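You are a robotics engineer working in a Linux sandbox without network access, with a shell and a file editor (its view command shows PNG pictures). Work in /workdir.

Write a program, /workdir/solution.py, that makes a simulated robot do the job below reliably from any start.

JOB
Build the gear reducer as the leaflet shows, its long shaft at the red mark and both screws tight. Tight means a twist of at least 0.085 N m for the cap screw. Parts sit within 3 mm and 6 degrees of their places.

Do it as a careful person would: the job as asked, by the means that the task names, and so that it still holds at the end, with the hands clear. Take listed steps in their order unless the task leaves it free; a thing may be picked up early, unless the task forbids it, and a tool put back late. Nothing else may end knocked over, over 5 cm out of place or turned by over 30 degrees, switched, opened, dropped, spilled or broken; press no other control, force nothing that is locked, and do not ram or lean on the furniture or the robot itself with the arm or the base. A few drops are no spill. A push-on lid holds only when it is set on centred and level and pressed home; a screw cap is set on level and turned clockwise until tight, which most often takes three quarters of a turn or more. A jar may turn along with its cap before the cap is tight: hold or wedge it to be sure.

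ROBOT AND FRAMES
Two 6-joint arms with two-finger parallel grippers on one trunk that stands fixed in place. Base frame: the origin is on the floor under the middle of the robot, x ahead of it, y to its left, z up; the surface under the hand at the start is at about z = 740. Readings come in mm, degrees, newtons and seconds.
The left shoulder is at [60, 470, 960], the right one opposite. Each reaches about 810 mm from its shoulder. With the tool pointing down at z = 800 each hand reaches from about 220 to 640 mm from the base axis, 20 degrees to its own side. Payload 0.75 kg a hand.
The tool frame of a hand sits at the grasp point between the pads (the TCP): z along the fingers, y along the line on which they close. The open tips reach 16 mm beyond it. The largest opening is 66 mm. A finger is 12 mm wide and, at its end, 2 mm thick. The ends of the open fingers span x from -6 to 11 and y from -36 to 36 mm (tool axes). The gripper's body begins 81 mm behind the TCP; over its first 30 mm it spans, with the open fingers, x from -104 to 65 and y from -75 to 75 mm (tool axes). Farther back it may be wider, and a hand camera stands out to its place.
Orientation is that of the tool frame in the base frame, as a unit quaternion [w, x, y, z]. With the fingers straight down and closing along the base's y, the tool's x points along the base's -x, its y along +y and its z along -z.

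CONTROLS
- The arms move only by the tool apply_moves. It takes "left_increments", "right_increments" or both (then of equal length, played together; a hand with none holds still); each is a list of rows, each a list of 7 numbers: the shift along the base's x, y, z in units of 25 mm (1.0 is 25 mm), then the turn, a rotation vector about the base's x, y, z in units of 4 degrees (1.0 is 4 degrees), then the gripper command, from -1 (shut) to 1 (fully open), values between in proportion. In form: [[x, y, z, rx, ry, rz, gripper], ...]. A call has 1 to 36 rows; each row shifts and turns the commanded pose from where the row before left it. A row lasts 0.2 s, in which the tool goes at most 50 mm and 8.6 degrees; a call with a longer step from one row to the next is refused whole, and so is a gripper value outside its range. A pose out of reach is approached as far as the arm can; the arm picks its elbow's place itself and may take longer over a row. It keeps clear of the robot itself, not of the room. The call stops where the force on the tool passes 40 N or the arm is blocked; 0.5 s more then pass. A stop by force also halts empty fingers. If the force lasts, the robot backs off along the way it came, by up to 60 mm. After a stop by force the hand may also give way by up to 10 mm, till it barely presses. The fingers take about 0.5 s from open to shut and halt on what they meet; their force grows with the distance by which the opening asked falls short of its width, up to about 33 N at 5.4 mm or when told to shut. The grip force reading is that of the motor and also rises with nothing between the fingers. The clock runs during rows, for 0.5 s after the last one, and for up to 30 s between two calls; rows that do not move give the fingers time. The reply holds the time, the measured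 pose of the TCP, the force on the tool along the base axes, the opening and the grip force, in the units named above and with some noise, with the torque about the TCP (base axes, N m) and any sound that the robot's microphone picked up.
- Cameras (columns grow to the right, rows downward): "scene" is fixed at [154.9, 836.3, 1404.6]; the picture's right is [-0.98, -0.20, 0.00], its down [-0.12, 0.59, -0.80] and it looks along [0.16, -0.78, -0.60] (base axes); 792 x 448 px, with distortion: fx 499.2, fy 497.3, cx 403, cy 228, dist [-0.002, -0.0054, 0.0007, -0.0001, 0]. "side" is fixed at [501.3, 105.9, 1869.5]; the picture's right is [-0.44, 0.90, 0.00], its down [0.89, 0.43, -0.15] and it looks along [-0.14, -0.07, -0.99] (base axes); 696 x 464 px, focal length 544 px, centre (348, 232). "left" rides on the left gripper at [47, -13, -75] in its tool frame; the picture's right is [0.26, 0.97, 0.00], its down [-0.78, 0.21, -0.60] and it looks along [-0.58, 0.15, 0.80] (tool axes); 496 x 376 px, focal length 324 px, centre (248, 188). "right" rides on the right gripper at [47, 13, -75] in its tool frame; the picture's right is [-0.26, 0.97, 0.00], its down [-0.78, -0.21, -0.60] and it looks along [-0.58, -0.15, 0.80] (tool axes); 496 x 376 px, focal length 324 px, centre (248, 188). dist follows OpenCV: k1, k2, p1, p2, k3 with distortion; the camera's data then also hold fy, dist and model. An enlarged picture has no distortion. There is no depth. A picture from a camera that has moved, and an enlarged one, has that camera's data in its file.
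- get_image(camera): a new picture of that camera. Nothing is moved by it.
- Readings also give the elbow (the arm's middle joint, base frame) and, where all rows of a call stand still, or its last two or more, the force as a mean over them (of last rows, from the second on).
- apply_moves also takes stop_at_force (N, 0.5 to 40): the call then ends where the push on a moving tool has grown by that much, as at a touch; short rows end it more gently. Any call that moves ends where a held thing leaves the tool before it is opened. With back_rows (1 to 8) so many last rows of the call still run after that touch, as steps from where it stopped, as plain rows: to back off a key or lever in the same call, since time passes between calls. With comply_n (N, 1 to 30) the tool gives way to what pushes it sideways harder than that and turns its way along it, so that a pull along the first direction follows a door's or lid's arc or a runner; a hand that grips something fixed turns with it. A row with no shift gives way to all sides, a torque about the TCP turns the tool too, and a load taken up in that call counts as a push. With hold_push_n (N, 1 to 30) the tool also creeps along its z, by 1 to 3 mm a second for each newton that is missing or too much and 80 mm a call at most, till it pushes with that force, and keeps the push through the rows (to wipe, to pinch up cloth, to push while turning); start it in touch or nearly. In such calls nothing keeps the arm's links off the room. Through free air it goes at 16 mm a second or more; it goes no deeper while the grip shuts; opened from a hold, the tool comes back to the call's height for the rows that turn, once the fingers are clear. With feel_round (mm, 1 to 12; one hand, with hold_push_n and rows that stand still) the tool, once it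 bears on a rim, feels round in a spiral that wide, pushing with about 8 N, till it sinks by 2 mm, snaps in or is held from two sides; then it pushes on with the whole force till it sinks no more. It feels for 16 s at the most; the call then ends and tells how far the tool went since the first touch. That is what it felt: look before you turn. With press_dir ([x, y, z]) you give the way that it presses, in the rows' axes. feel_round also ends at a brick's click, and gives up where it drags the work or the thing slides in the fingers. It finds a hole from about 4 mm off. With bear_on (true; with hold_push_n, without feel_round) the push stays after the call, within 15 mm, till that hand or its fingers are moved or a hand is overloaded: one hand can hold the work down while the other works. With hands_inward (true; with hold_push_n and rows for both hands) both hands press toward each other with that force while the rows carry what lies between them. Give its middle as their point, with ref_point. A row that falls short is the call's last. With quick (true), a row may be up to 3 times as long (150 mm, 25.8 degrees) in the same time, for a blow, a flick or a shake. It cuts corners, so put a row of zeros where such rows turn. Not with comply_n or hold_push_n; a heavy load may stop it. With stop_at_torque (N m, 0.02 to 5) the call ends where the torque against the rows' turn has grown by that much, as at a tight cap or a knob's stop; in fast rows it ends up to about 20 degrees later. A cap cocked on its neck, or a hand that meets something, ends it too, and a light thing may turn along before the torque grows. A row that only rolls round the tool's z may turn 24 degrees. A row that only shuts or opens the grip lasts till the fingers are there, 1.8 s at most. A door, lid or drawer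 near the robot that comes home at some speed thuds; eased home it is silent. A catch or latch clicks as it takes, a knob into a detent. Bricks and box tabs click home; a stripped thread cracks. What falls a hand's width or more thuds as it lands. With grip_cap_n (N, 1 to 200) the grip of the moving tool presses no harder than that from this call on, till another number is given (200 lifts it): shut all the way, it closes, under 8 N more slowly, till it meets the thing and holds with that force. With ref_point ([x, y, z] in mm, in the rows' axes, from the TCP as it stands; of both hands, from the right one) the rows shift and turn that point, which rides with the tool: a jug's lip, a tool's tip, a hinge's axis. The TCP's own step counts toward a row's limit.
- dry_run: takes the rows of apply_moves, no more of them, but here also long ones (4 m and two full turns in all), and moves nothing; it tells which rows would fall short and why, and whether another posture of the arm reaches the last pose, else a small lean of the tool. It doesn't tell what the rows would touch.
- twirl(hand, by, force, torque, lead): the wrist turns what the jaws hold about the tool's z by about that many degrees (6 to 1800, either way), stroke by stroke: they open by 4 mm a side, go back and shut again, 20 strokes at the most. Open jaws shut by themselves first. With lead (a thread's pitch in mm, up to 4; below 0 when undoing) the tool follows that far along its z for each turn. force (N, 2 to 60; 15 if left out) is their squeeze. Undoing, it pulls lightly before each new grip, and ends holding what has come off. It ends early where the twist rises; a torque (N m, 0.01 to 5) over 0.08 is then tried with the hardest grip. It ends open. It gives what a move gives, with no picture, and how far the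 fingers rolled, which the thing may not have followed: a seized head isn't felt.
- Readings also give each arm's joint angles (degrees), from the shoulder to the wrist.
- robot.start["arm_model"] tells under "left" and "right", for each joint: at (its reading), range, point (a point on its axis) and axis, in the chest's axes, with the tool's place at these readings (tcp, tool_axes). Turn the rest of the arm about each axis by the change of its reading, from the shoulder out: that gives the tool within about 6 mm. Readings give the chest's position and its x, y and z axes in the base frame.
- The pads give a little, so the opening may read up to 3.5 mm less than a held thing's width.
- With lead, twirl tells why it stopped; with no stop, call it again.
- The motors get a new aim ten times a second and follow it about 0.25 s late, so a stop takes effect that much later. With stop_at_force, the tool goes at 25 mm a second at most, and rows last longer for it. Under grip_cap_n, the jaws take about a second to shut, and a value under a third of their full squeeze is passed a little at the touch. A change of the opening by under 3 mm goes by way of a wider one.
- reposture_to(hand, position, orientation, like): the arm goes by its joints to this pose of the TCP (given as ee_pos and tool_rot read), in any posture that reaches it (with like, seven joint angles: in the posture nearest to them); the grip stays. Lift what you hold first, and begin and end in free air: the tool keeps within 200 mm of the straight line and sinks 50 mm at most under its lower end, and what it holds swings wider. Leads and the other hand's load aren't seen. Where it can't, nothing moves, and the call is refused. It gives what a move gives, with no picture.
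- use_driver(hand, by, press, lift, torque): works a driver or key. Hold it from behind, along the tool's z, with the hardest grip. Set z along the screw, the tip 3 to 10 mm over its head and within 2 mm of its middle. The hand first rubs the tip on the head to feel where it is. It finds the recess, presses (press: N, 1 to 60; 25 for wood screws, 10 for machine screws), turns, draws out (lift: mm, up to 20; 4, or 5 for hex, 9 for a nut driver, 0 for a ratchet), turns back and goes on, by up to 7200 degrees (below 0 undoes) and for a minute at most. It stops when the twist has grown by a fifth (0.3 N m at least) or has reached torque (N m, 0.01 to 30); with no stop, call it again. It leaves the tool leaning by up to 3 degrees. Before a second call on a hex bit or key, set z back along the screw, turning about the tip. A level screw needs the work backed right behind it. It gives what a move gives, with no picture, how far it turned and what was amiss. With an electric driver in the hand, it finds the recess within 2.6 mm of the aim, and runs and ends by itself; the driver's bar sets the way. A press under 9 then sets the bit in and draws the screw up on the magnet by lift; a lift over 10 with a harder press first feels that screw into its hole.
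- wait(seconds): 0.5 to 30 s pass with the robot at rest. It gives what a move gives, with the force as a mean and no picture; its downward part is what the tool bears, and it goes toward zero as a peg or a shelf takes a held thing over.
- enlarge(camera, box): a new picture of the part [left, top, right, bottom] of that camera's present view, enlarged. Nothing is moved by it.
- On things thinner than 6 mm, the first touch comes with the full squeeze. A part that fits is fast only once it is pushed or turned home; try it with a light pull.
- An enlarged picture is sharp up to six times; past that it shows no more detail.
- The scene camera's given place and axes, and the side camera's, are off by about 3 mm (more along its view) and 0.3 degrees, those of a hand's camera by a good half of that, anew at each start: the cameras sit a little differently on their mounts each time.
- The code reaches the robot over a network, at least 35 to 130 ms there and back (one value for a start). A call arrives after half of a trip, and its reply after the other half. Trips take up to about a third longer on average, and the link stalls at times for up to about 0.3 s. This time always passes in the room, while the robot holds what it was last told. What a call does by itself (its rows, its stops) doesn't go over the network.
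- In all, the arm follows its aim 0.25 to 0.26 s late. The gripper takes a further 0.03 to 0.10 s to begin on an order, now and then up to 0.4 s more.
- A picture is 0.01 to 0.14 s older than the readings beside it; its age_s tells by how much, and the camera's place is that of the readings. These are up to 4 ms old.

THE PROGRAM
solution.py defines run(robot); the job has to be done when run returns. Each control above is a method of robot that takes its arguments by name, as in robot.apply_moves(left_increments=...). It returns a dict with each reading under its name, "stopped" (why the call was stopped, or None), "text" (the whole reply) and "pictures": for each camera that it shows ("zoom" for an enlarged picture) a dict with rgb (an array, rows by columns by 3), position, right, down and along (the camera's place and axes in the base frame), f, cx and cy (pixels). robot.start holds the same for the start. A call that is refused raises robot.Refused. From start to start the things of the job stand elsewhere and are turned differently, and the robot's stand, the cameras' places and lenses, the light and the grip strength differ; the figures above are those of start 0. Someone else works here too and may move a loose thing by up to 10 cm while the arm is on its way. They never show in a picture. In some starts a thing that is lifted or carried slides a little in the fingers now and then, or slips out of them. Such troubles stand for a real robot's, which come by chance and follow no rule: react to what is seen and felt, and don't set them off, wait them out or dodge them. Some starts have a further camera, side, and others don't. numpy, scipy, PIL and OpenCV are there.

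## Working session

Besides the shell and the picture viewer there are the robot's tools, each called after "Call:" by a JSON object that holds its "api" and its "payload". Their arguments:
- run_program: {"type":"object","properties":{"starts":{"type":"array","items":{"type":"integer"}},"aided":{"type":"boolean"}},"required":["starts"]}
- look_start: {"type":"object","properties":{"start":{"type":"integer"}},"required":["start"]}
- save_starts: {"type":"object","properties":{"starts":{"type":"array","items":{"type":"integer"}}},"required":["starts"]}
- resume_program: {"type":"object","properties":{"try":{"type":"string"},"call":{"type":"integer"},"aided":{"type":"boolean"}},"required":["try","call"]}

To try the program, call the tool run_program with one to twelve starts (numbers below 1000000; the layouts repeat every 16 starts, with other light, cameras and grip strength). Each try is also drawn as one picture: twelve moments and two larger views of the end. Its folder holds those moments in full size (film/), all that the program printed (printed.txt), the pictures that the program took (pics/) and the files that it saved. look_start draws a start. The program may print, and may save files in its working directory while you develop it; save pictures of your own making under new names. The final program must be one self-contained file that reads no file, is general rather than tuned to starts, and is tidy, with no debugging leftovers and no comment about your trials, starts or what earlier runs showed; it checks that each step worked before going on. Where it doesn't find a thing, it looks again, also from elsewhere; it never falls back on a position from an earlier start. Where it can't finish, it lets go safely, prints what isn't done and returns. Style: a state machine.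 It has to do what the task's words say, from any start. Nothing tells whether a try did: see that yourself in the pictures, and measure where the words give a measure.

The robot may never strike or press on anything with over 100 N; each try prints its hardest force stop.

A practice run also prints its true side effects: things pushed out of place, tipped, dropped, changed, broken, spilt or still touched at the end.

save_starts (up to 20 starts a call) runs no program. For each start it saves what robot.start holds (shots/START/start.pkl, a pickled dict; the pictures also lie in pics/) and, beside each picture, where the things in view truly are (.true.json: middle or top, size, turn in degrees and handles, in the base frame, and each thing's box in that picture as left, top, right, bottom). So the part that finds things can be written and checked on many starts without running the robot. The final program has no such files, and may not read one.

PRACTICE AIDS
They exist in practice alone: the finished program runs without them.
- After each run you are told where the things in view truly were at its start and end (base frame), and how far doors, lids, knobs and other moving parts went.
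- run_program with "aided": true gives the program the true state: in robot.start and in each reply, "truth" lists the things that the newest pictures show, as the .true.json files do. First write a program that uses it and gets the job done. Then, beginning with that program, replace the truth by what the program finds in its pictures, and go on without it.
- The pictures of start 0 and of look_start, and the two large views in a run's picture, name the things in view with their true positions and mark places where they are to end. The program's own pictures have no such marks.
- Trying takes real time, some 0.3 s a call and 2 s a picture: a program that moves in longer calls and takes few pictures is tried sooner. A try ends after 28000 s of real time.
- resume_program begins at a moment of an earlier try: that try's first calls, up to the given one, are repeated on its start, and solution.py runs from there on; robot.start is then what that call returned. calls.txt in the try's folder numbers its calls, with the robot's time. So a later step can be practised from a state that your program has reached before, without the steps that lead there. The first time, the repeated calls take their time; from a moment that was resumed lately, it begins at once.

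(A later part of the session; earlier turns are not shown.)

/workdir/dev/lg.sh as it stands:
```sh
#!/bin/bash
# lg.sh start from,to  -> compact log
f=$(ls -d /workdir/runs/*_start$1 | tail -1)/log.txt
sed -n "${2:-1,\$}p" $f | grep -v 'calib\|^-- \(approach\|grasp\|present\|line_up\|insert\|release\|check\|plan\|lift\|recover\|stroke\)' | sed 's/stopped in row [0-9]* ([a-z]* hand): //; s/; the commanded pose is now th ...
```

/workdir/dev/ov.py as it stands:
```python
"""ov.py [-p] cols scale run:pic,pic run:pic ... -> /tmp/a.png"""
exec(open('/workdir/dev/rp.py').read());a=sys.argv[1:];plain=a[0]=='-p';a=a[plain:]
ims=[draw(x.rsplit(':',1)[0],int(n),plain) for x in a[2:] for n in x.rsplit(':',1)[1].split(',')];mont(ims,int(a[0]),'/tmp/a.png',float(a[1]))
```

```bash
cd /workdir; for s in 184 186 189; do echo "#### $s"; n=$(grep -n 'leg screw' runs/024_start$s/log.txt | head -1 | cut -d: -f1); dev/lg.sh $s $n,$((n+105)) 150 | grep -v '^stroke\|^--\|identify' | head -62; done
```

```text
#### 184
===== leg screw right 8.8 pitch 15 140 [627.8 -202.1 743.7] [325 50]
inspect screw 0.84 42 [0 -0.1 0 -3.2 -3.5 0.4] -103.42 p520 []
grasp [0.5 -0.3 -0.2 -1.4 -1.8 -1.1] 8.5
held 0.82 42 [-1.3 3 0 0.7 -0.6 1.4] 8.5 p530
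held 0.82 42 [0 0 0 0 0 0.1] 8.5 p533
stood [0.2 0.1 0.3 -1 -0.1 4.2]
inspect screw 0.3 21 [1 2 0 5.7 8.9 -0.2] -79.72 p541 []
inspect screw 0.41 29 [-0.3 0.1 0 6 8.4 0.2] -79.72 p543 []
!!!! Lost("the screw isn't where it was")
stock []
===== leg screw left 11.02 pitch 70 0 [329.9 44.2 742.4] False
inspect screw 0.45 28 [1.2 2.2 30 1.8 1.6 2.3] 59.02 p551 []
inspect screw 0.88 63 [1.8 8.4 30.6 0.1 0.9 2.5] 60.57 p553 []
!!!! 'the screw has moved'
===== leg screw left 16.17 pitch 75 330 [331.6 46 742.5] False
inspect screw 0.47 29 [0.1 -2.6 0 0.8 0.5 0.2] 59.36 p555 []
inspect screw 0.89 64 [-0.1 0 29.6 -0.1 0.3 0.6] 90.23 p557 []
grasp [0 0.1 -0.1 -0.1 0.6 -0.2] 8.7
held 0.74 34 [-22.6 -16 0.5 -0.5 0.7 -0.4] 8.7 p567
base 0.89 17 [0 0.2 -1 1.3 1.3 0.6] p568
base 0.86 272 [0 0.1 -0.1 0 -0.2 0.4] p571
part bridge bar 0 0 [0.9 -0.1 102 ] -179.86 was [0.9 -0.1] -179.86 p572
held 0.77 36 [1.2 1.2 0 -0.8 1.3 0.4] 8.7 p575
base 0 0 [0 0 0 0 0 -0.1] p576
part bridge bar 0.55 34 [-1.7 -0.6 103.9] -179.67 was [0.9 -0.1] -179.86 p577
dip 0 29.5 [0 0] [0.2 0 -0.1 -0.3 1.1 31.2] [-0.2 -0.2 0 0.2 -0.6 25.9] [0.7 1.6 2.4]
dip 0 19.5 [0 0] [0 0.1 0 1.1 -0.1 23.2] [-0.2 -0.5 0.1 2.7 0.1 17.6] [1.1 -0.1 2.6]
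more [-0.1 -0.6 0 3.2 0.1 12.9] [1.7 0.8 1.4]
down [-0.3 -0.5 0.1 2.9 -0.3 6.7] [1.2 0.1 2.8]
down [-0.3 -0.3 0.1 2.3 -0.1 0.3] [-0.5 0.6 2.6]
held 0.4 10 [-0.4 -0.7 0 -1 -1.6 0.8] 8.7 p588
inserted [-0.3 -0.3 0.1 2.3 -0.1 0.3]
seated 0 0 | 0.34 17 [-0.6 0.7 0 -0.6 0.4 -0.3] | 0.35 25 [0.8 0.6 0 -0.1 1.7 31.6] p592 []
seated 0.77 57 | 0.3 14 [0.5 -0.1 0 -0.2 -1.6 0.1] | 0.55 29 [16.9 -14 -0.4 10.9 8.6 0.5] p594 []
seated 0.88 56 | 0.21 10 [1 0.9 0 1.2 -1.9 0.1] | 0.22 14 [4.4 20.6 0 -14.5 0.6 6.3] p596 []
seated 0.82 54 | 0.23 11 [-0.4 0.8 0 1.4 -1 0.4] | 0.27 16 [1.5 15.4 0.3 -10.7 0.3 3.8] p598 []
part bridge bar 0.74 25 [-1.9 0.1 102.3] -179.76 was [0.9 -0.1] -179.86 p599
!!!! Setback("the screw doesn't sit in its place")
===== leg screw left 2.67 pitch -5 50 [515.7 157.7 812.8] False
inspect screw 0.43 20 [6.3 1.9 -0.1 -2.9 -0.5 17.4] -23.85 p602 []
inspect screw 0.39 18 [0.6 -0.2 0 0.4 0 -0.6] -24.79 p604 []
!!!! Lost("the screw isn't where it was")
stock []
===== leg screw right 10.61 pitch 30 70 [619.9 -235.2 743.7] [325 75]
inspect screw 0.82 41 [0 0.1 0 -4.4 -1.5 1 ] -103.42 p640 []
grasp [-0.1 0 0 0.1 0.2 0 ] 9.5
held 0.87 52 [0.7 -1.7 0 -0.6 -1.7 0.9] 9.5 p648
held 0.88 53 [0 0 0 0 0 0] 9.5 p651
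stood [0.6 -0.6 0 2.4 2 4.2]
inspect screw 0.28 19 [0.3 2.4 0 2.5 -2.2 0.2] 9.96 p659 []
inspect screw 0.27 19 [-0.6 -0.4 0 -4.2 12.3 -0.3] 9.95 p661 []
#### 186
===== leg screw right 6.97 pitch 10 140 [534 -110 743.1] [275 50]
inspect screw 0.68 34 [0 -0.1 0 -3.5 -4.6 0 ] -104.42 p568 []
grasp [0 0 0.1 0.6 -0.2 0.6] 8.6
held 0.78 36 [0 1.1 0 -0.2 0.2 1.9] 8.6 p578
held 0.73 33 [0 0 0 0 0 0] 8.6 p581
stood [0.4 0.3 0 -0.8 1.3 1.8]
inspect screw 0.89 62 [0.2 0 0 0.4 0.3 -0.7] -70.04 p588 []
===== leg screw left 0.11 pitch 0 10 [276.3 50.9 739.1] False
inspect screw 0.78 53 [0.1 -0.1 0 -0.2 0.8 -0.2] -70.04 p591 []
grasp [0 -0.1 0 0 0 -0.3] 8.5
held 0.71 29 [1.5 -1.6 0 -1.5 -0.5 1.4] 8.8 p598
base 0.81 70 [0 0 0 -0.7 1.3 -1.9] p599
part bridge bar 0.62 18 [0.3 -1.4 101.9] -0.3 was [0.1 0.7] -0.15 p600
held 0.62 29 [0.2 -0.1 0 -0.3 -0.2 0.6] 8.8 p602
base 0.91 72 [0.2 -0.1 -0.1 -0.2 0 1 ] p603
part bridge bar 0.7 16 [0.9 -1.3 102.4] -0.19 was [0.3 -1.4] -0.3 p604
dip 0 29.5 [0 0] [0 -0.3 0.1 0.3 0 31.8] [0.2 0.2 0.2 -0.1 1 24.9] [0.3 -0.8 1.5]
dip 0 19.5 [0 0] [0.2 0.2 0.2 -0.9 0 24.9] [0.4 0.3 0 -1.1 1 14.1] [0.7 -0.4 0.9]
down [0.3 0.2 0 -0.5 0.7 5.2] [0.9 -0.6 2.3]
down [0.3 0.2 0 -0.5 1 2 ] [-2.8 3.1 13.4]
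held 0.58 14 [-1.3 5.9 -0.2 -0.4 -0.2 0.2] 8.7 p611
inserted [0.3 0.2 0 -0.5 1 2 ]
seated 0.93 52 | 0.72 33 [-0.2 0.7 0 -0.3 -0.1 -1.6] | 0.76 35 [-0.6 2.5 0 -1.4 -0.3 -2.1] p615 []
===== leg screw right 3.83 pitch 25 60 [525.5 -142.9 743.1] False
inspect screw 0.86 43 [0 0.1 0 -4.2 -3.6 0.1] -104.42 p618 []
grasp [-0.3 -0.1 0.6 -0.2 0 -0.6] 9.1
held 0.8 43 [0.9 -0.9 0 -0.8 -1.4 0.9] 9.1 p625
base 0.89 136 [0 0.1 -0.2 0 0 -0.7] p626
part bridge bar 0 0 [0.9 -1.3 102 ] -0.19 was [0.9 -1.3] -0.19 p627
held 0.8 43 [-0.1 0 0 0.1 0.1 -0.1] 9.1 p629
base 0.85 23 [0.2 0.5 -0.6 -0.5 -1.2 -1.5] p630
part bridge bar 0.14 4 [-5.2 -4.6 100.6] 2.71 was [0.9 -1.3] -0.19 p631
dip 0 29.5 [0 0] [0.1 0.1 0 -0.2 0.4 32.3] [0.8 -0.9 0.2 2.6 3.2 32 ] [1.2 1.2 8.7]
dip 1 29.5 [-0.5 -1.2] [-0.2 -0.1 0.2 -0.9 -1.9 32.2] [0.4 -0.6 0.2 1.5 0.4 31.9] [-0.4 -2 7.4]
held 0.69 37 [-2 1.7 0 -0.1 -0.1 0.3] 9.1 p639
dip 2 29.5 [-1.1 -0.3] [0.1 -0.1 0.2 -1.1 0.2 32.4] [0.8 -1 0 1.1 2.6 32.2] [-1.3 -2.4 8.5]
dip 3 29.5 [0.3 -1.1] [0 -0.1 0.3 0.2 -0.6 32.1] [0.7 -0.8 0.1 2.6 1.6 32 ] [-0.5 -0.4 7 ]
dip 4 29.5 [-1.8 -1.2] [0.3 -0.1 0.1 -2.1 -0.1 33.8] [0.9 -0.9 0.2 0.2 1.9 32 ] [-1.1 0.1 7.7]
held 0.79 42 [-1.7 1 0 0.1 0.1 0.3] 9.1 p649
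dip 5 29.5 [-1.7 -1.6] [-0.1 0.1 0.1 -2.4 -1.3 32.4] [1 -1 0.2 0.9 1.6 32.2] [-0.5 -0.7 9 ]
dip 6 29.5 [0.7 -2.1] [-0.2 0 0.2 -0.4 -1.5 32.9] [1.1 -1 0 2.6 2 31.7] [0 0.2 7.8]
dip 7 29.5 [0.8 -2.9] [0.1 -0.5 0.2 1.6 -2.6 32.1] [0.8 -0.8 -0.2 3.5 -0.4 31.7] [-1.6 -1.1 8.3]
held 0.81 44 [-1.7 0.7 0 -0.1 -0.1 0.5] 9 p659
dip 8 29.5 [-1.7 -2.8] [0.1 0.1 0.1 -2.5 -2.3 32.2] [1 -1.1 0.1 0.6 0.6 32.1] [0.7 0.7 8.2]
dip 9 29.5 [0.1 -3.1] [0.1 0 -0.2 0 -2.4 33.2] [0.9 -0.9 -0.2 2.7 0 32 ] [0.3 1 6.7]
dip 10 29.5 [1.5 -1 ] [-0.1 0.1 -0.1 0.9 -1.6 32.5] [1.2 -1.1 -0.2 4.9 3 31.6] [1.4 0.7 10.6]
held 0.73 36 [0.7 0.4 0 -0.1 -0.2 0.6] 8.4 p669
dip 11 29.5 [-1.3 1 ] [-0.2 0 -0.1 -1.8 0 32.5] [0.8 -0.9 0 1.2 3.5 32.1] [-0.3 0.4 7.5]
held 0.73 36 [-2.4 1 0 -0.1 -0.1 0.1] 8.4 p672
inserted [-1.4 0.6 0 0.1 2 32.3]
!!!! Jam('the screw hangs 32 mm above its place')
held 0.71 35 [2.1 -1.1 0 0.7 0.8 -0.7] 8.4 p676
base 0.87 100 [0.1 -0.2 0.5 -0.5 1.6 1.6] p677
part bridge bar 1 24 [1.4 -0.2 102.7] 0.31 was [0.9 -1.3] -0.19 p678
held 0.88 43 [0 -0.2 0 -0.2 -0.2 0.2] 8.4 p680
base 0 0 [0 0 0 0 0 0.1] p681
part bridge bar 0.89 32 [1.3 -0.2 102.4] 0.25 was [1.4 -0.2] 0.31 p682
dip 0 29.5 [0 0] [-0.1 0 -0.1 0.2 -0.4 30.8] [0.2 0.3 -0.1 -1.1 0.1 24.5] [-0.1 0 1.2]
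dip 0 19.5 [0 0] [0.2 0.3 -0.1 -0.5 -1.2 24.5] [0 0.1 -0.3 0 -0.6 16.2] [0 -0.8 1 ]
more [0 0.1 -0.3 0.4 -0.3 13.3] [0.2 0.9 1.6]
down [0 0.1 -0.2 0.1 -0.1 5.8] [-0.1 -0.4 1.6]
down [0 0.1 -0.3 0 -0.4 0.9] [-0.6 -2.4 6.2]
#### 189
===== leg screw right 6.72 pitch 10 140 [575 -188.7 743.3] [275 25]
inspect screw 0.79 38 [-0.1 -0.1 0 -3.8 -2 -0.9] -114.26 p514 []
grasp [-0.2 0.1 -0.1 -0.6 0.4 0.6] 8.9
held 0.71 34 [0.9 1.6 0 1.5 -1.1 0 ] 8.8 p524
held 0.76 37 [-0.2 -0.1 0 -0.1 0.2 -0.3] 8.8 p527
stood [0.4 -0.1 0 0.4 0.5 1.6]
inspect screw 0.86 60 [0.2 -0.1 0 1.3 0.4 -0.7] -70.01 p535 []
===== leg screw left 0.11 pitch 0 10 [276.3 23.7 739.3] False
inspect screw 0.76 52 [0.2 -0.1 0 -0.3 0.3 -0.3] -70.01 p538 []
grasp [-0.1 -0.1 -0.2 -0.8 0.3 -0.2] 8.7
held 0.6 32 [0.8 -0.6 0 -0.7 -0.3 1 ] 8.7 p547
base 0.8 70 [-0.1 0.1 0.4 1.3 1.2 0 ] p548
part bridge bar 0.45 15 [-1.1 -4 104.6] -1.76 was [0.3 1.2] 0.41 p549
held 0.64 34 [0 0 0 -0.1 0 0.1] 8.7 p551
base 0.74 63 [-0.1 0.3 0 -0.4 -0.3 -0.1] p552
part bridge bar 0.52 14 [-1.2 -3.4 104.8] -1.15 was [0.3 1.2] 0.41 p553
dip 0 29.5 [0 0] [0.1 0.1 -0.2 0.1 0 32.2] [-0.5 -0.7 -0.1 3.3 -2.4 29.8] [3.1 -2.6 11.1]
dip 1 29.5 [-1.1 0.8] [0 0.2 -0.1 -1.7 1.2 31.5] [-0.1 -0.3 -0.2 -0.5 1 24.4] [0.6 -0.7 1.3]
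dip 0 19.5 [-1.1 0.8] [-0.1 -0.3 -0.2 -0.2 0.6 24.4] [0.1 0.2 -0.1 -1.7 2 13.8] [0.1 0.1 0.7]
down [0 0.3 -0.1 -1.7 1.5 4.8] [-0.4 0.2 2 ]
down [-0.1 -0.2 0.1 -0.6 0.9 -0.3] [-2.6 1.8 10 ]
held 0.71 20 [1.2 -6.7 0 -2 -0.9 4.6] 8.5 p564
inserted [-4.8 -5.1 0.1 0.8 -1.2 4.6]
seated 0.83 45 | 0.72 33 [0.3 0.3 0 0.5 0.4 -1.5] | 0.74 34 [-0.4 2.7 0 -0.8 0 -2.3] p568 []
===== leg screw right 3.39 pitch 10 30 [561.1 -219.7 743.3] False
inspect screw 0.65 31 [0 0.1 0 -3.6 -2.6 -1.2] -114.26 p571 []
grasp [-0.2 0 0 0 0.1 -0.8] 8.3
held 0.72 33 [-0.8 -0.5 0 -0.8 -0.6 0.4] 8.3 p580
base 0.69 24 [-0.2 -0.2 0.2 -1.1 -0.2 -1.1] p581
base 0.9 90 [0.5 0 0 -0.7 -0.4 -0.9] p584
part bridge bar 0.93 43 [0.9 0.6 102.5] 0.1 was [0.3 1.2] 0.41 p585
held 0.76 34 [0 0 0 -0.1 0 0.2] 8.3 p588
base 0.65 24 [-0.5 -0.2 0.2 -0.7 0.2 -0.6] p589
part bridge bar 0.84 26 [-0.3 0.3 102.3] 0.23 was [0.9 0.6] 0.1 p590
dip 0 29.5 [0 0] [0.1 -0.2 0 0.5 0.6 31.5] [0 0 0.1 -0.1 -0.3 24.9] [0.2 0 0.7]
dip 0 19.5 [0 0] [0 0 0.1 0.7 -0.1 24.9] [0 0 0.1 -0.2 -0.5 15.5] [1.6 1.6 1.8]
down [0 0 0 -0.7 -0.7 7 ] [0.4 0.2 1 ]
down [0.2 -0.1 0 -0.8 0.1 1.2] [-2.6 -2.8 8.5]
held 0.59 16 [-3 1.5 0 -0.3 0 0.3] 8.3 p599
inserted [-3.2 0 0 -1.1 -2.3 1.5]
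seated 0.53 23 | 0.87 40 [0 0.1 0 0 -0.5 0.1] | 0.87 40 [-0.1 0.2 0 0 -0.5 0.1] p603 []
===== strokes left 0 100.32 -179.68
base 0.78 64 [0.2 -0.2 0.4 -0.3 0.6 0.2] p606
part screw 0.76 35 [-117.7 0.3 115 ] 40.08 was [-118 0] 40.08 p608
part screw 0.8 37 [-117.7 0.2 115.2] 40.08 was [-117.8 0.2] 40.08 p610
part screw 0.74 34 [-117.9 0.1 114.4] 40.08 was [-117.8 0.2] 40.08 p616
part screw 0.61 28 [-118.1 -0.3 113.5] 40.08 was [-117.9 0.1] 40.08 p624
part screw 0.78 36 [-118.1 -0.3 112.8] 40.08 was [-118.1 -0.3] 40.08 p630
part screw 0.72 33 [-118.1 -0.4 112.2] 40.08 was [-118.1 -0.3] 40.08 p636
part screw 0.65 30 [-118.2 -0.5 111 ] 40.08 was [-118.1 -0.3] 40.08 p642
part screw 0.63 29 [-118 -0.3 110.5] 40.08 was [-118.1 -0.3] 40.08 p648
part screw 0.61 28 [-118.3 -1.2 109.7] 40.08 was [-118 -0.3] 40.08 p653
part screw 0.7 32 [-118 -0.3 109.3] 40.08 was [-118.1 -0.3] 40.08 p659
TEXT 661 the torque grew by the amount asked
part screw 0.83 38 [-117.9 -0.7 109.6] 40.08 was [-118 -0.3] 40.08 p665
TEXT 669 the torque grew by the amount asked
===== strokes right 0 191.9 -88.1
base 0.74 43 [0 0.1 0.5 0.3 -0.9 -0.4] p675
part screw 0.8 37 [118.1 0 114.8] 120.02 was [118 0] 120.02 p677
```

```bash
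cd /workdir; python3 dev/ov.py 4 0.8 184:541,551,553,555,557,567,575,588
```

```text
(no output)
```

View /tmp/a.png

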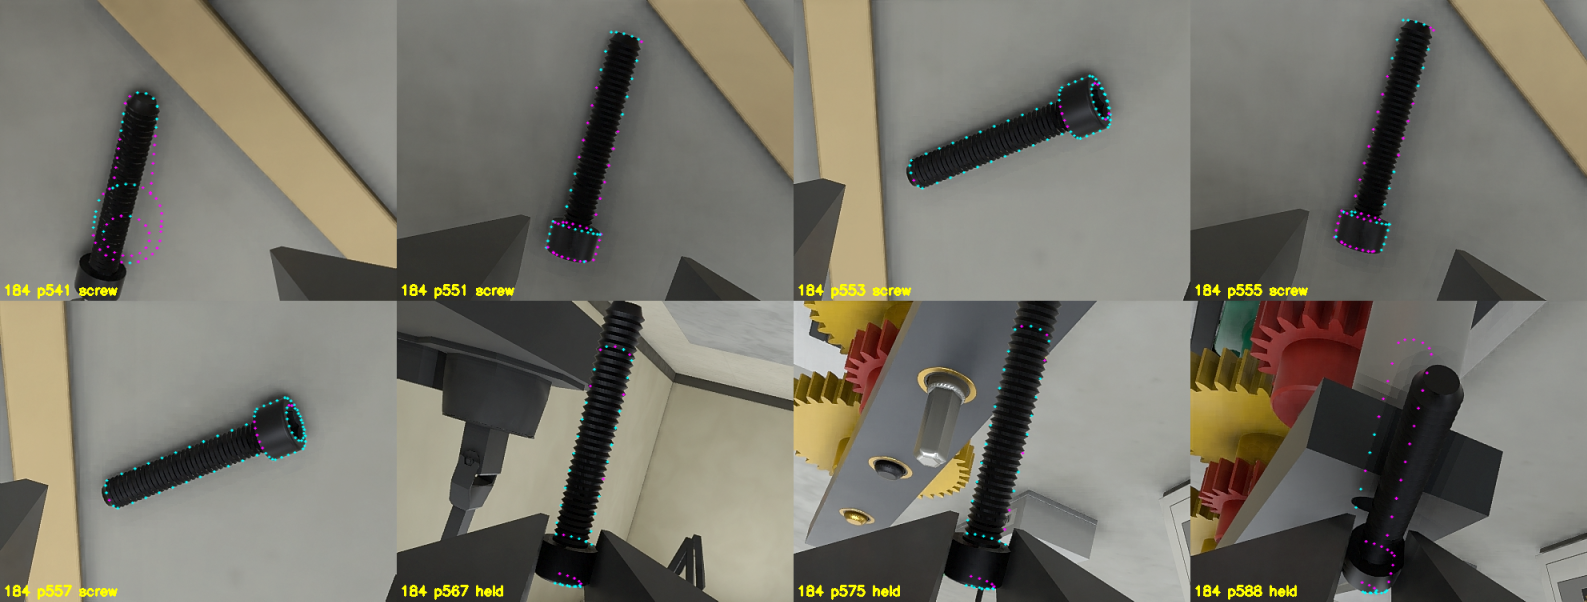

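```bash
cd /workdir; n=$(grep -n 'leg bearing' runs/024_start182/log.txt | head -1 | cut -d: -f1); dev/lg.sh 182 $n,$((n+135)) 150 | grep -v '^stroke\|^--\|identify' | head -90
```

```text
===== leg bearing left 3.69 pitch 15 350 [590.1 345.8 739.4] False
inspect bearing 0.95 103 [0 -0.1 0 -1.3 1.2 2 ] 0 p209 [([582, 346, 746], -92, 0)]
grasp [0.4 0.2 -0.3 0.2 -1 -0.5] 25.0
held 0.85 87 [-0.5 0.1 0 -0.1 -0.2 1.9] 25 p220
base 0.84 329 [0.1 -0.2 0.1 -1.6 0.8 -0.1] p221
part blue housing 0.98 98 [-60.4 0.5 37.1] 89.88 was [-60.2 0.2] 90 p222
held 0.68 69 [0.3 -0.3 0 0.1 0 -0.2] 25 p224
base 0.82 129 [0 -0.2 -0.1 0.5 0 0.8] p225
part blue housing 0.92 58 [-60.1 0.3 37.2] 89.93 was [-60.2 0.3] 90 p226
dip 0 8.85 [0 0] [0.3 0.1 -0.2 -0.8 0.5 9.6] [-0.2 -0.2 0.1 0.2 -0.6 7.9] [-1.1 0.7 8 ]
dip 1 8.85 [0.7 -0.3] [-0.3 -0.4 -0.2 2.2 -2.3 14.6] [-0.8 -0.8 -0.1 2.7 -2.1 8.8] [-1.7 1.6 5.1]
held 0.73 74 [-0.9 -1 0 -0.1 0 0.2] 25 p236
dip 2 8.85 [-0.1 0.6] [-0.3 -0.2 -0.1 1.3 0.4 13.4] [-0.6 -0.7 0.1 2.2 -0.9 8.8] [0.9 -0.5 7.7]
dip 3 8.85 [-0.5 0.5] [-0.4 -0.1 -0.2 -0.5 0.3 11.4] [-0.4 -0.3 0 0 -0.7 8.1] [-9.7 9.5 3.8]
dip 4 8.85 [-0.1 1.1] [-0.2 -0.5 -0.2 -0.1 -0.2 12.6] [-0.8 -0.5 -0.1 1.6 -2.2 8.7] [-6.4 5.9 3.9]
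held 0.74 75 [-0.5 -1.7 0 0 0 0.1] 25 p246
dip 5 8.85 [-0.5 1.7] [-0.2 -0.3 0.2 -0.1 2 14 ] [-0.4 -0.2 -0.4 0.1 -0.2 8.4] [-6 5.4 2.1]
dip 6 8.85 [-0.1 1.2] [-0.6 -0.3 0.1 0.7 -0.8 14.6] [-0.6 -0.6 0.1 1.3 -0.2 9.1] [-2.1 2.8 4.4]
dip 7 8.85 [0.1 1.5] [-0.2 -0.3 0 0.6 0.8 12.4] [-1 -0.7 -0.1 2.3 -2.4 10 ] [-0.6 -0.3 0.6]
held 0.7 71 [0.1 0.1 0 -0.1 0.1 -0.1] 24.9 p256
dip 8 8.85 [-0.1 2 ] [-0.1 -0.1 -0.2 -0.4 1 11 ] [-0.4 -0.3 -0.1 0.3 0.2 8.2] [-4 4 6.1]
dip 9 8.85 [-1.2 0.2] [-0.2 0 0 -1.5 -0.5 12.7] [-0.4 -0.5 -0.1 0 -0.9 8.4] [-6.3 7.3 6.7]
dip 10 8.85 [0.3 1.8] [-0.3 -0.4 -0.4 0.8 1 11.2] [-0.4 -0.1 -0.1 0.2 0.3 8.1] [-6.7 6.1 2.9]
held 0.65 66 [-0.3 -2.6 0 0 0 0 ] 24.9 p266
dip 11 8.85 [-0.5 -0.1] [-0.1 -0.4 -0.2 -0.8 -0.8 13.6] [-0.4 -0.4 -0.2 -0.3 -2.3 9 ] [-7 6.1 3.2]
held 0.71 72 [-0.7 -0.8 0 0.1 0 0 ] 24.9 p269
inserted [-1.5 -0.2 -0.2 -0.4 -2.6 9.1]
!!!! Jam('the bearing hangs 9 mm above its place')
!!!! "the bearing can't be seated with this grip"
held 0.84 86 [0.8 0.3 0 -0.1 0 0.4] 24.9 p273
held 0.81 83 [0.1 0.1 0 0 0 0.1] 24.9 p276
stood [0.1 -0.6 -0.1 2.2 0.2 2.2]
inspect bearing 0.96 104 [0 0 0 -0.2 0.2 1.7] -0.12 p284 [([546, 349, 746], -96, 0)]
===== leg bearing left 3.95 pitch 15 350 [552.1 350.3 739.4] False
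inspect bearing 0.93 100 [0 0 0 -0.1 -0.2 1.5] -0.12 p286 [([546, 349, 746], -96, 0)]
grasp [0 0 0.4 -0.1 0 0.5] 24.7
held 0.78 80 [-0.5 0.6 0 -0.3 -0.2 2.3] 24.7 p294
base 0.84 321 [0.1 0 0.2 0.2 -0.3 -0.6] p295
part blue housing 0.98 93 [-59.8 0.8 37.1] 89.76 was [-60.1 0.3] 90 p296
held 0.89 91 [-0.2 -0.6 0 0.2 0 -0.1] 24.7 p298
base 0.83 135 [0.2 -0.1 0.1 -0.3 -0.6 0.2] p299
part blue housing 0.92 67 [-59.7 0.7 37.1] 89.85 was [-59.9 0.3] 90 p300
dip 0 8.85 [0 0] [-0.1 -0.1 0 0.2 -0.5 11.8] [-0.4 -0.3 -0.1 0.8 -0.7 8.2] [-1.2 0.6 8.5]
dip 1 8.85 [-0.5 0.6] [-0.1 0.3 0 -1.6 0 10.1] [-0.1 -0.2 -0.2 -0.8 0.4 6 ] [-1.6 -0.2 7.3]
down [0 0 -0.1 -0.7 -0.3 5.7] [-12.5 13.1 10.3]
held 0.77 79 [-1.5 -6.2 0 0 0 0 ] 24.7 p309
held 0.76 78 [0.1 0 0 0 0 0.1] 24.7 p310
inserted [-2.5 -5.8 -0.1 0.2 -0.7 5.9]
seated 0.7 96 | 0.8 86 [0.2 -0.7 0 -0.5 0.4 0.5] | 0.81 87 [0.2 -1.1 0 -0.4 0.5 0.5] p314 [([472, 6, 774], -111, 0)]
===== leg bearing left 4.59 pitch 5 340 [523.5 255.6 739.4] [300 -25]
inspect bearing 0.96 104 [0 0 0 -0.8 1.3 1.8] -0 p316 [([516, 256, 746], 74, 0)]
grasp [0 0 -0.1 0 -0.6 0.8] 24.7
held 0.67 68 [-0.6 -0.1 0 -0.2 -0.1 1.3] 24.7 p323
held 0.71 72 [-0.1 0 0 0 0 0.1] 24.7 p326
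stood [-0.1 0.1 0 0.4 0.2 1.5]
inspect bearing 0.69 75 [0 0 0 0.9 0.1 0.5] -39.95 p334 [([295, -27, 746], 33, 0)]
===== leg bearing right 0.95 pitch 10 100 [301.2 -25.6 739.4] False
inspect bearing 0.95 103 [0 0 0 0.4 -1.1 0.6] -39.95 p337 [([295, -27, 746], 33, 0)]
grasp [-0.1 0 -0.3 0 0.3 0.8] 24.8
held 0.78 80 [-0.1 0.2 0 0.1 -0.7 0.9] 24.8 p345
base 0.94 241 [0 -0.1 -0.3 0.5 -0.8 -0.3] p346
part green housing 0.91 90 [0.2 0.2 34.3] 90.46 was [0 0.3] 90 p347
held 0.76 78 [0.3 0 0 0 0 0 ] 24.8 p349
base 0.8 133 [-0.3 0 0 0.1 0.1 0.8] p350
part green housing 0.66 40 [0 0.4 33.8] 90.39 was [0.2 0.2] 90 p351
dip 0 5.75 [0 0] [0 0.1 0.1 0.4 0.6 7.9] [0.1 -0.4 0.1 0 0.7 5.2] [-3.1 -3.4 6.9]
dip 1 5.75 [-0.2 -0.8] [-0.2 -0.1 0 -0.7 -2.3 6.5] [0.2 -0.6 0 1.3 -0.5 5.6] [-5.4 -4.4 4.9]
held 0.72 73 [2.1 0.2 0 0 0 0 ] 24.7 p361
dip 2 5.75 [-0.4 -0.1] [0.1 -0.1 -0.1 -0.8 0 9.7] [0.2 -0.2 -0.1 -0.1 0.8 5.3] [-6.5 -6.4 5.9]
dip 3 5.75 [0.3 -0.5] [0.3 -0.2 -0.1 0.4 0.8 9.3] [0.3 -0.4 0 0.8 0.2 5.4] [-1.2 -1.9 7.6]
dip 4 5.75 [0.1 -0.7] [0 -0.3 0 0.4 -1.5 7.9] [0.2 -0.6 -0.1 1.8 -0.1 5.6] [-6 -6.3 4.9]
held 0.77 79 [0.1 0 0 0 0 0 ] 24.7 p371
dip 5 5.75 [-0.2 -0.5] [0 -0.1 -0.1 -1.4 -0.4 8.1] [0 -0.2 -0.1 -0.6 0.4 4.6] [-3.9 -5.2 4.6]
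more [0.1 -0.2 0.1 -1 0.2 3 ] [-7.2 -6.6 8.5]
held 0.76 78 [4.3 0.5 0 0.1 -0.5 0.6] 24.7 p375
inserted [3.2 -3.3 0.1 -0.8 0.4 3.6]
seated 0.82 158 | 0.81 88 [0.1 0.3 0 0 -0.5 0.4] | 0.81 88 [0.1 0.6 0 -0.1 -0.6 0.5] p379 [([470, -54, 774], 21, 0)]
===== leg bearing left 5.27 pitch 15 340 [615.6 267.3 739.4] [325 -25]
inspect bearing 0.94 101 [0 0 0 -1.1 1.2 1.6] 0 p382 [([608, 268, 746], -48, 0)]
grasp [-0.1 0.1 0 0.4 -0.2 -0.2] 24.6
held 0.67 68 [-0.6 -0.5 0 1 -0.5 1.9] 24.6 p389
held 0.76 77 [-1 0 0 -0.1 0 0.2] 24.6 p392
stood [0 -0.1 -0.1 0.8 0 1 ]
inspect bearing 0.7 76 [0 0 0 1 -0.2 0.8] -40.14 p398 [([320, -27, 746], -89, 0)]
===== leg bearing right 0.62 pitch 0 100 [326.2 -26.2 739.4] False
inspect bearing 0.92 99 [0 0 0 0.5 -1.4 0.8] -40.14 p401 [([320, -27, 746], -89, 0)]
grasp [0.1 0.1 -0.1 0.2 0.2 -0.1] 24.8
held 0.84 86 [0.4 0.4 0 0.1 -0.4 0.8] 24.8 p408
base 0.93 229 [0 0.1 0.1 0.4 -0.5 -0.5] p409
part blue housing 0.94 89 [59.7 0.4 36.8] 89.88 was [59.8 0.2] 90 p410
```

```bash
cd /workdir; n=$(grep -n 'leg blue' runs/024_start177/log.txt | head -1 | cut -d: -f1); dev/lg.sh 177 $n,2000 130 | grep -v '^stroke\|^--\|identify\|^corner \|above\|^base\|light' | cut -c1-110 | awk 'NR<14 || NR>75' | head -110 | grep -v '^TEXT'
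```

```text
===== leg blue housing left 14.68 pitch 45 320 [447.2 369.7 739.5] False
inspect blue housing 0.92 72 [0.1 0.1 0.4 0.9 -0.4 0.7] -47.8 p91 [([442, 368, 751], -48, 0)]
grasp [-0.1 -0.2 0 -0.5 -1.2 0.6] 35.3
held 0.94 100 [0.1 0.1 -0.1 -0.4 0.4 1.3] 35.3 p101
held 0.97 103 [0 0.1 0 0 0 0 ] 35.3 p104
TRIAL D 3 dir -1 ease -2.64
held 0.84 80 [-6.2 -6.6 -0.7 0.9 -0.7 -0.3] 35.2 p111
RESULT D [-7 -7.5 -0.9 0.7 -0.8 6.4] [([563, -30, 772], -1, 10)]
held 1 98 [-0.4 -0.5 -0.2 0 0 0 ] 35.2 p113
TRIAL E 0 dir 1 ease -13.02
held 0.99 97 [0 0 0 0 0 0] 35.2 p120
RESULT E [-0.3 -0.3 -0.1 2.7 -0.6 3.8] [([567, -31, 769], 0, 1)]
===== leg blue housing left 16.14 pitch 45 130 [484.6 228.8 739.5] False
inspect blue housing 0.93 69 [0 -0.2 -0.3 -0.8 -0.9 0.9] -87.76 p269 [([478, 226, 751], -88, 0)]
grasp [0 0.1 -0.1 0.9 -0.3 0.5] 35.7
held 0.98 101 [-0.1 0 0.2 -0.6 0.6 1.1] 35.7 p278
held 0.97 100 [0 -0.1 -0.1 0 0 0 ] 35.7 p281
held 0.77 82 [-1.7 -1.4 0.9 1.5 -1.8 0.7] 35.7 p288
cornered [1.9 1.5 0.3 2.4 -2.2 1.5]
held 0.96 70 [0 0 1.1 -0.1 0.1 0 ] 35.7 p290
inserted [-0.5 -0.1 1.1 1.5 -1.2 0.4]
seated 0.85 46 | 0.95 72 [-0.1 0.1 -0.8 -0.1 0.1 -0.1] | 0.96 73 [-0.1 0.1 -0.8 -0.1 0.1 -0.1] p294 [([565, -3
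===== leg green housing left 10.12 pitch 0 280 [351.1 443.2 739.5] [400 275]
inspect green housing 0.79 95 [-0.1 0.1 -0.1 0.5 -0.9 0.4] 46.35 p296 [([347, 442, 750], 46, 0)]
grasp [-0.3 -0.1 0.3 0.7 0.1 0.4] 39.6
held 0.66 67 [0.7 -0.5 0.7 0 -0.1 -0.3] 39.6 p303
held 0.68 69 [-0.1 0 0.1 0 0 0 ] 39.6 p306
stood [-0.3 0.2 -0.1 -0.8 -1.1 1.3]
inspect green housing 0.76 96 [-0.2 0.1 -0.8 0.6 0.2 0.3] 69.14 p314 [([394, 272, 750], 69, 0)]
===== leg green housing left 7.05 pitch 35 320 [400.7 274.6 739.5] False
inspect green housing 0.92 72 [0 0.2 -0.3 0 1.1 0.8] 68.84 p316 [([394, 272, 750], 69, 0)]
grasp [0 0.2 0.2 0.5 -0.1 0.2] 38.9
held 0.99 94 [0 0 0 1 -0.8 1 ] 38.9 p323
held 0.99 95 [0 0.1 0 -0.1 0 0 ] 38.9 p326
TRIAL E 0 dir 1 ease 5.52
held 1 97 [1.9 1.4 0.1 -0.8 0.7 0.3] 38.9 p333
RESULT E [2.1 2.2 0 1.1 -0.8 1.5] [([567, 27, 766], 0, 3)]
held 0.99 97 [0 0.1 0 -0.1 0.1 0 ] 38.9 p335
TRIAL A 0 dir 1 ease 3.59
held 0.98 98 [2.3 2.6 -0.5 -1.1 0.9 0.6] 39 p342
RESULT A [2.3 3.4 -0.1 1.3 -1.1 2.3] [([567, 27, 767], 0, 4)]
held 1 99 [0 0.1 0 -0.1 0 0 ] 39 p344
TRIAL B 0 dir 1 ease 7.24
held 1 102 [1.3 1.5 0.1 -1.1 0.9 0.6] 39 p351
RESULT B [1.8 2 0 1 -0.7 1.4] [([567, 27, 766], 0, 3)]
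held 0.99 100 [0 0 0 -0.1 0.1 0 ] 39 p353
TRIAL C 0 dir 1 ease 5.85
held 0.97 78 [0 -0.1 0.7 -5.2 4.4 0.9] 39.8 p361
RESULT C [-0.2 0 0.7 0.1 -0.3 0.5] [([566, 28, 764], 0, 0)]
held 0.93 88 [-0.3 -0.2 -0.1 0.1 0 0 ] 38.5 p365
TRIAL D 3 dir -1 ease -4.89
held 0.86 77 [-3.2 -3.3 0.2 0.1 -0.1 -0.6] 38.5 p372
RESULT D [-3.8 -4.2 0 -0.3 0.3 3.5] [([565, 29, 768], 0, 6)]
held 0.95 88 [-0.2 -0.1 0 -0.1 0.1 0 ] 38.5 p374
TRIAL E 1 dir 0.07 ease 7.53
held 0.93 80 [0.9 1.1 0 0 0.1 0.1] 38.5 p381
RESULT E [0.1 1.5 -0.1 1 -0.7 0.5] [([567, 28, 765], 0, 2)]
held 0.96 91 [-0.2 0 -0.1 0 0 0 ] 38.5 p383
TRIAL A 1 dir 0.07 ease 8.19
held 0.96 72 [0.5 0.1 0.9 -0.2 0.2 0.1] 38.2 p390
RESULT A [0.3 0.1 0.2 0.9 -0.6 -0.4] [([567, 28, 764], 0, 0)]
held 0.93 85 [-2 -2 -0.2 0 0 -0.3] 38.2 p392
TRIAL B 1 dir 0.07 ease 6.94
held 0.95 86 [0 0.2 0.4 -0.1 0.1 -0.1] 38.1 p399
RESULT B [-0.7 0 0.3 1.2 -1.2 3 ] [([567, 27, 768], 0, 1)]
held 0.93 84 [-0.4 -0.3 0 -0.1 0.1 0 ] 38.1 p401
TRIAL C 1 dir 0.07 ease 6.53
held 0.92 73 [0.6 0.4 1.6 -0.6 0.6 0 ] 38.5 p409
RESULT C [0.2 0.1 0.7 0.6 0 0 ] [([566, 28, 764], 1, 0)]
held 0.94 85 [-0.9 -1 0 0 -0.1 -0.2] 37.9 p413
TRIAL D 3 dir -1 ease 7.41
held 0.91 81 [-2.9 -2.9 0.9 0 0 -0.9] 37.6 p420
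RESULT D [-3.6 -4.4 0.1 0.4 0.5 3.5] [([565, 29, 768], 0, 6)]
held 0.96 85 [-1.3 -1.5 -0.1 -0.1 0.1 -0.2] 37.6 p422
held 0.99 73 [0.9 1 0.3 -0.1 0.1 0.1] 37.6 p429
cornered [0.9 0.6 0.4 0.4 -0.2 0.2]
down [-0.6 -1.2 -0.1 -1 0.8 2.9] [3.4 -2.2 -1.9]
held 0.91 80 [-1.8 -2.2 0.4 0.2 -0.2 -0.4] 37.6 p432
down [-0.9 -1.2 -0.1 -0.7 1.2 4.1] [-2 2 -1.2]
held 0.92 80 [-2.8 -2.8 -0.1 -0.2 0.2 -0.5] 37.7 p434
down [-0.7 -1.4 -0.4 -0.6 0.7 3.8] [-0.7 1.3 -1.4]
held 0.93 81 [-1.5 -1.5 0.1 0 0 -0.3] 37.5 p436
held 0.93 81 [0 -0.1 0 0 0 0 ] 37.5 p437
inserted [-2.3 -3 -0.2 -0.3 0.4 3.5]
!!!! "the green housing can't be seated with this grip"
held 0.84 72 [-5.3 -5 0.5 0 0.2 -1.4] 37.1 p441
held 0.8 69 [-0.1 -0.1 0.3 0 0 -0.1] 37.1 p444
stood [-0.2 -0.2 0.3 0.1 0.3 0.8]
inspect green housing 0.93 83 [0.1 0 0 -1.3 0.7 0.6] -29.71 p452 [([442, 175, 750], -30, 0)]
===== leg green housing left 9.09 pitch 40 300 [449.5 176.4 739.5] False
inspect green housing 0.94 74 [0.2 0.1 0.2 -0.1 -0.3 0.9] -29.51 p454 [([442, 175, 750], -30, 0)]
grasp [0.3 -0.2 0.1 -0.8 -0.1 -0.4] 39.5
held 0.97 96 [0.2 -0.2 0.3 -0.2 0.6 1.2] 39.5 p461
held 1 98 [0 0.1 0 -0.1 0 0 ] 39.5 p464
held 0.96 100 [7 5.3 1.1 -1.6 3 1.3] 39.1 p471
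cornered [7 5.4 0.2 0.7 -0.9 5.2]
held 0.86 96 [9.4 3.9 1.1 -2.1 3.9 2.2] 38.8 p479
cornered [9.1 3.9 0.2 0.5 -0.7 5.6]
held 0.79 85 [-3.5 -1.8 -1.1 0.4 -0.6 -0.2] 38.8 p487
cornered [-4.5 -1.4 -1.5 0.5 -4.3 2.5]
held 0.93 57 [10.4 5.7 0 -2.4 4 2.6] 37.1 p495
cornered [9.7 5.8 -0.2 1 -0.7 7.1]
held 0.77 47 [0.8 0.7 -0.3 0.3 -1.3 0.1] 37.1 p503
cornered [-0.4 1.7 -0.4 0.7 -3.3 4 ]
held 0.67 41 [0 0.2 0.6 -0.1 0.7 0 ] 37.1 p511
cornered [-0.5 -0.2 0.9 0.2 -1.5 5.1]
held 0.64 39 [0.1 -0.2 -0.3 -0.1 0.5 0.1] 37.1 p514
```

```bash
cd /workdir; n=$(grep -n 'leg green housing left 9.09' runs/024_start177/log.txt | head -1 | cut -d: -f1); dev/lg.sh 177 $n,$((n+62)) 130 | grep -v '^--' | cut -c1-120; python3 dev/ov.py 4 0.8 177:462,465,471,473,479,495,503,514
```

```text
===== leg green housing left 9.09 pitch 40 300 [449.5 176.4 739.5] False
inspect green housing 0.94 74 [0.2 0.1 0.2 -0.1 -0.3 0.9] -29.51 p454 [([442, 175, 750], -30, 0)]
grasp [0.3 -0.2 0.1 -0.8 -0.1 -0.4] 39.5
held 0.97 96 [0.2 -0.2 0.3 -0.2 0.6 1.2] 39.5 p461
base 0.89 178 [-0.1 0 -0.4 0 0.2 -0.8] p462
held 1 98 [0 0.1 0 -0.1 0 0 ] 39.5 p464
base 0.94 48 [0.2 0 0.1 0.1 -0.5 0.5] p465
corner 0 [0.1 0.1 0.2 1.1 -0.1 1.6] [-5.6 5 1.1]
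corner 0 [0.7 0.9 -0.6 -2.9 2.8 0.9] [-23.1 18.9 12.7]
corner 0 [0.1 0.2 -0.9 -0.7 -1.4 6.2] [-3.3 4.2 4.9]
held 0.96 100 [7 5.3 1.1 -1.6 3 1.3] 39.1 p471
cornered [7 5.4 0.2 0.7 -0.9 5.2]
base 0.89 50 [0.2 0 0.1 0 0.1 -0.2] p473
corner 0 [-0.2 0 -0.1 -0.9 -1 0.7] [-1.8 -0.1 1.1]
corner 0 [0.4 1 -0.4 -2.7 2.5 -0.2] [-19.9 17.5 9.3]
corner 0 [-0.3 0.1 -0.9 -0.6 -2.6 5.7] [1.6 0 0 ]
held 0.86 96 [9.4 3.9 1.1 -2.1 3.9 2.2] 38.8 p479
cornered [9.1 3.9 0.2 0.5 -0.7 5.6]
base 0.77 46 [0.3 -0.2 -0.1 0.7 0 0.4] p481
corner 1 [0 -0.1 0.2 0.4 -0.1 0.4] [-4.3 2.7 2.7]
corner 1 [-0.1 -0.1 -0.4 -4.2 -4.7 0.1] [-3.1 0.5 0.9]
corner 1 [-1.1 0.3 -0.4 -4.3 -6.9 5.1] [4 -3.8 -1 ]
held 0.79 85 [-3.5 -1.8 -1.1 0.4 -0.6 -0.2] 38.8 p487
cornered [-4.5 -1.4 -1.5 0.5 -4.3 2.5]
base 0.79 48 [0.2 -0.1 0.1 -0.5 0.2 -0.5] p489
corner 0 [-0.3 -0.2 -0.3 -0.6 -0.3 1.4] [-4.3 3 3.2]
corner 0 [0.2 0.7 -0.6 -3.4 3 1.2] [-18 16.3 10.8]
corner 0 [-0.7 0.1 -0.1 0.6 -3 6.8] [-0.6 1.1 2.4]
held 0.93 57 [10.4 5.7 0 -2.4 4 2.6] 37.1 p495
cornered [9.7 5.8 -0.2 1 -0.7 7.1]
base 0.61 62 [0.3 -0.2 -0.1 0.7 -0.5 -0.3] p497
corner 1 [0 0 0.1 0.4 0 1.6] [-2.2 2.1 2.3]
corner 1 [-0.4 0.4 -0.2 -4.5 -4.8 0.7] [-7.8 4.1 5.9]
corner 1 [-1.1 1 -0.2 -3.5 -6.2 6.5] [-8.4 6.4 7 ]
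held 0.77 47 [0.8 0.7 -0.3 0.3 -1.3 0.1] 37.1 p503
cornered [-0.4 1.7 -0.4 0.7 -3.3 4 ]
base 0.55 50 [0.3 -0.2 0 0.7 1.4 0.4] p505
corner 2 [-0.6 -0.7 -0.2 1.8 -1 5.5] [-2.6 -0.5 2 ]
corner 2 [-0.3 -0.6 0.4 4.8 4.1 1.6] [4.1 -2.4 1.5]
corner 2 [-0.5 -0.5 0.3 4.4 1.8 7.6] [5 -3.6 -2.8]
held 0.67 41 [0 0.2 0.6 -0.1 0.7 0 ] 37.1 p511
cornered [-0.5 -0.2 0.9 0.2 -1.5 5.1]
base 0.66 63 [0.5 -0.2 -0.4 0.1 -0.6 0.1] p513
held 0.64 39 [0.1 -0.2 -0.3 -0.1 0.5 0.1] 37.1 p514
inserted [-0.1 -0.1 0.3 -2.8 -0.7 12.7]
!!!! Jam('the green housing hangs 13 mm above its place')
!!!! "the green housing can't be seated with this grip"
!!!! Setback('there is no room for the green housing')
!!!! "the green housing can't be seated with this grip"
```

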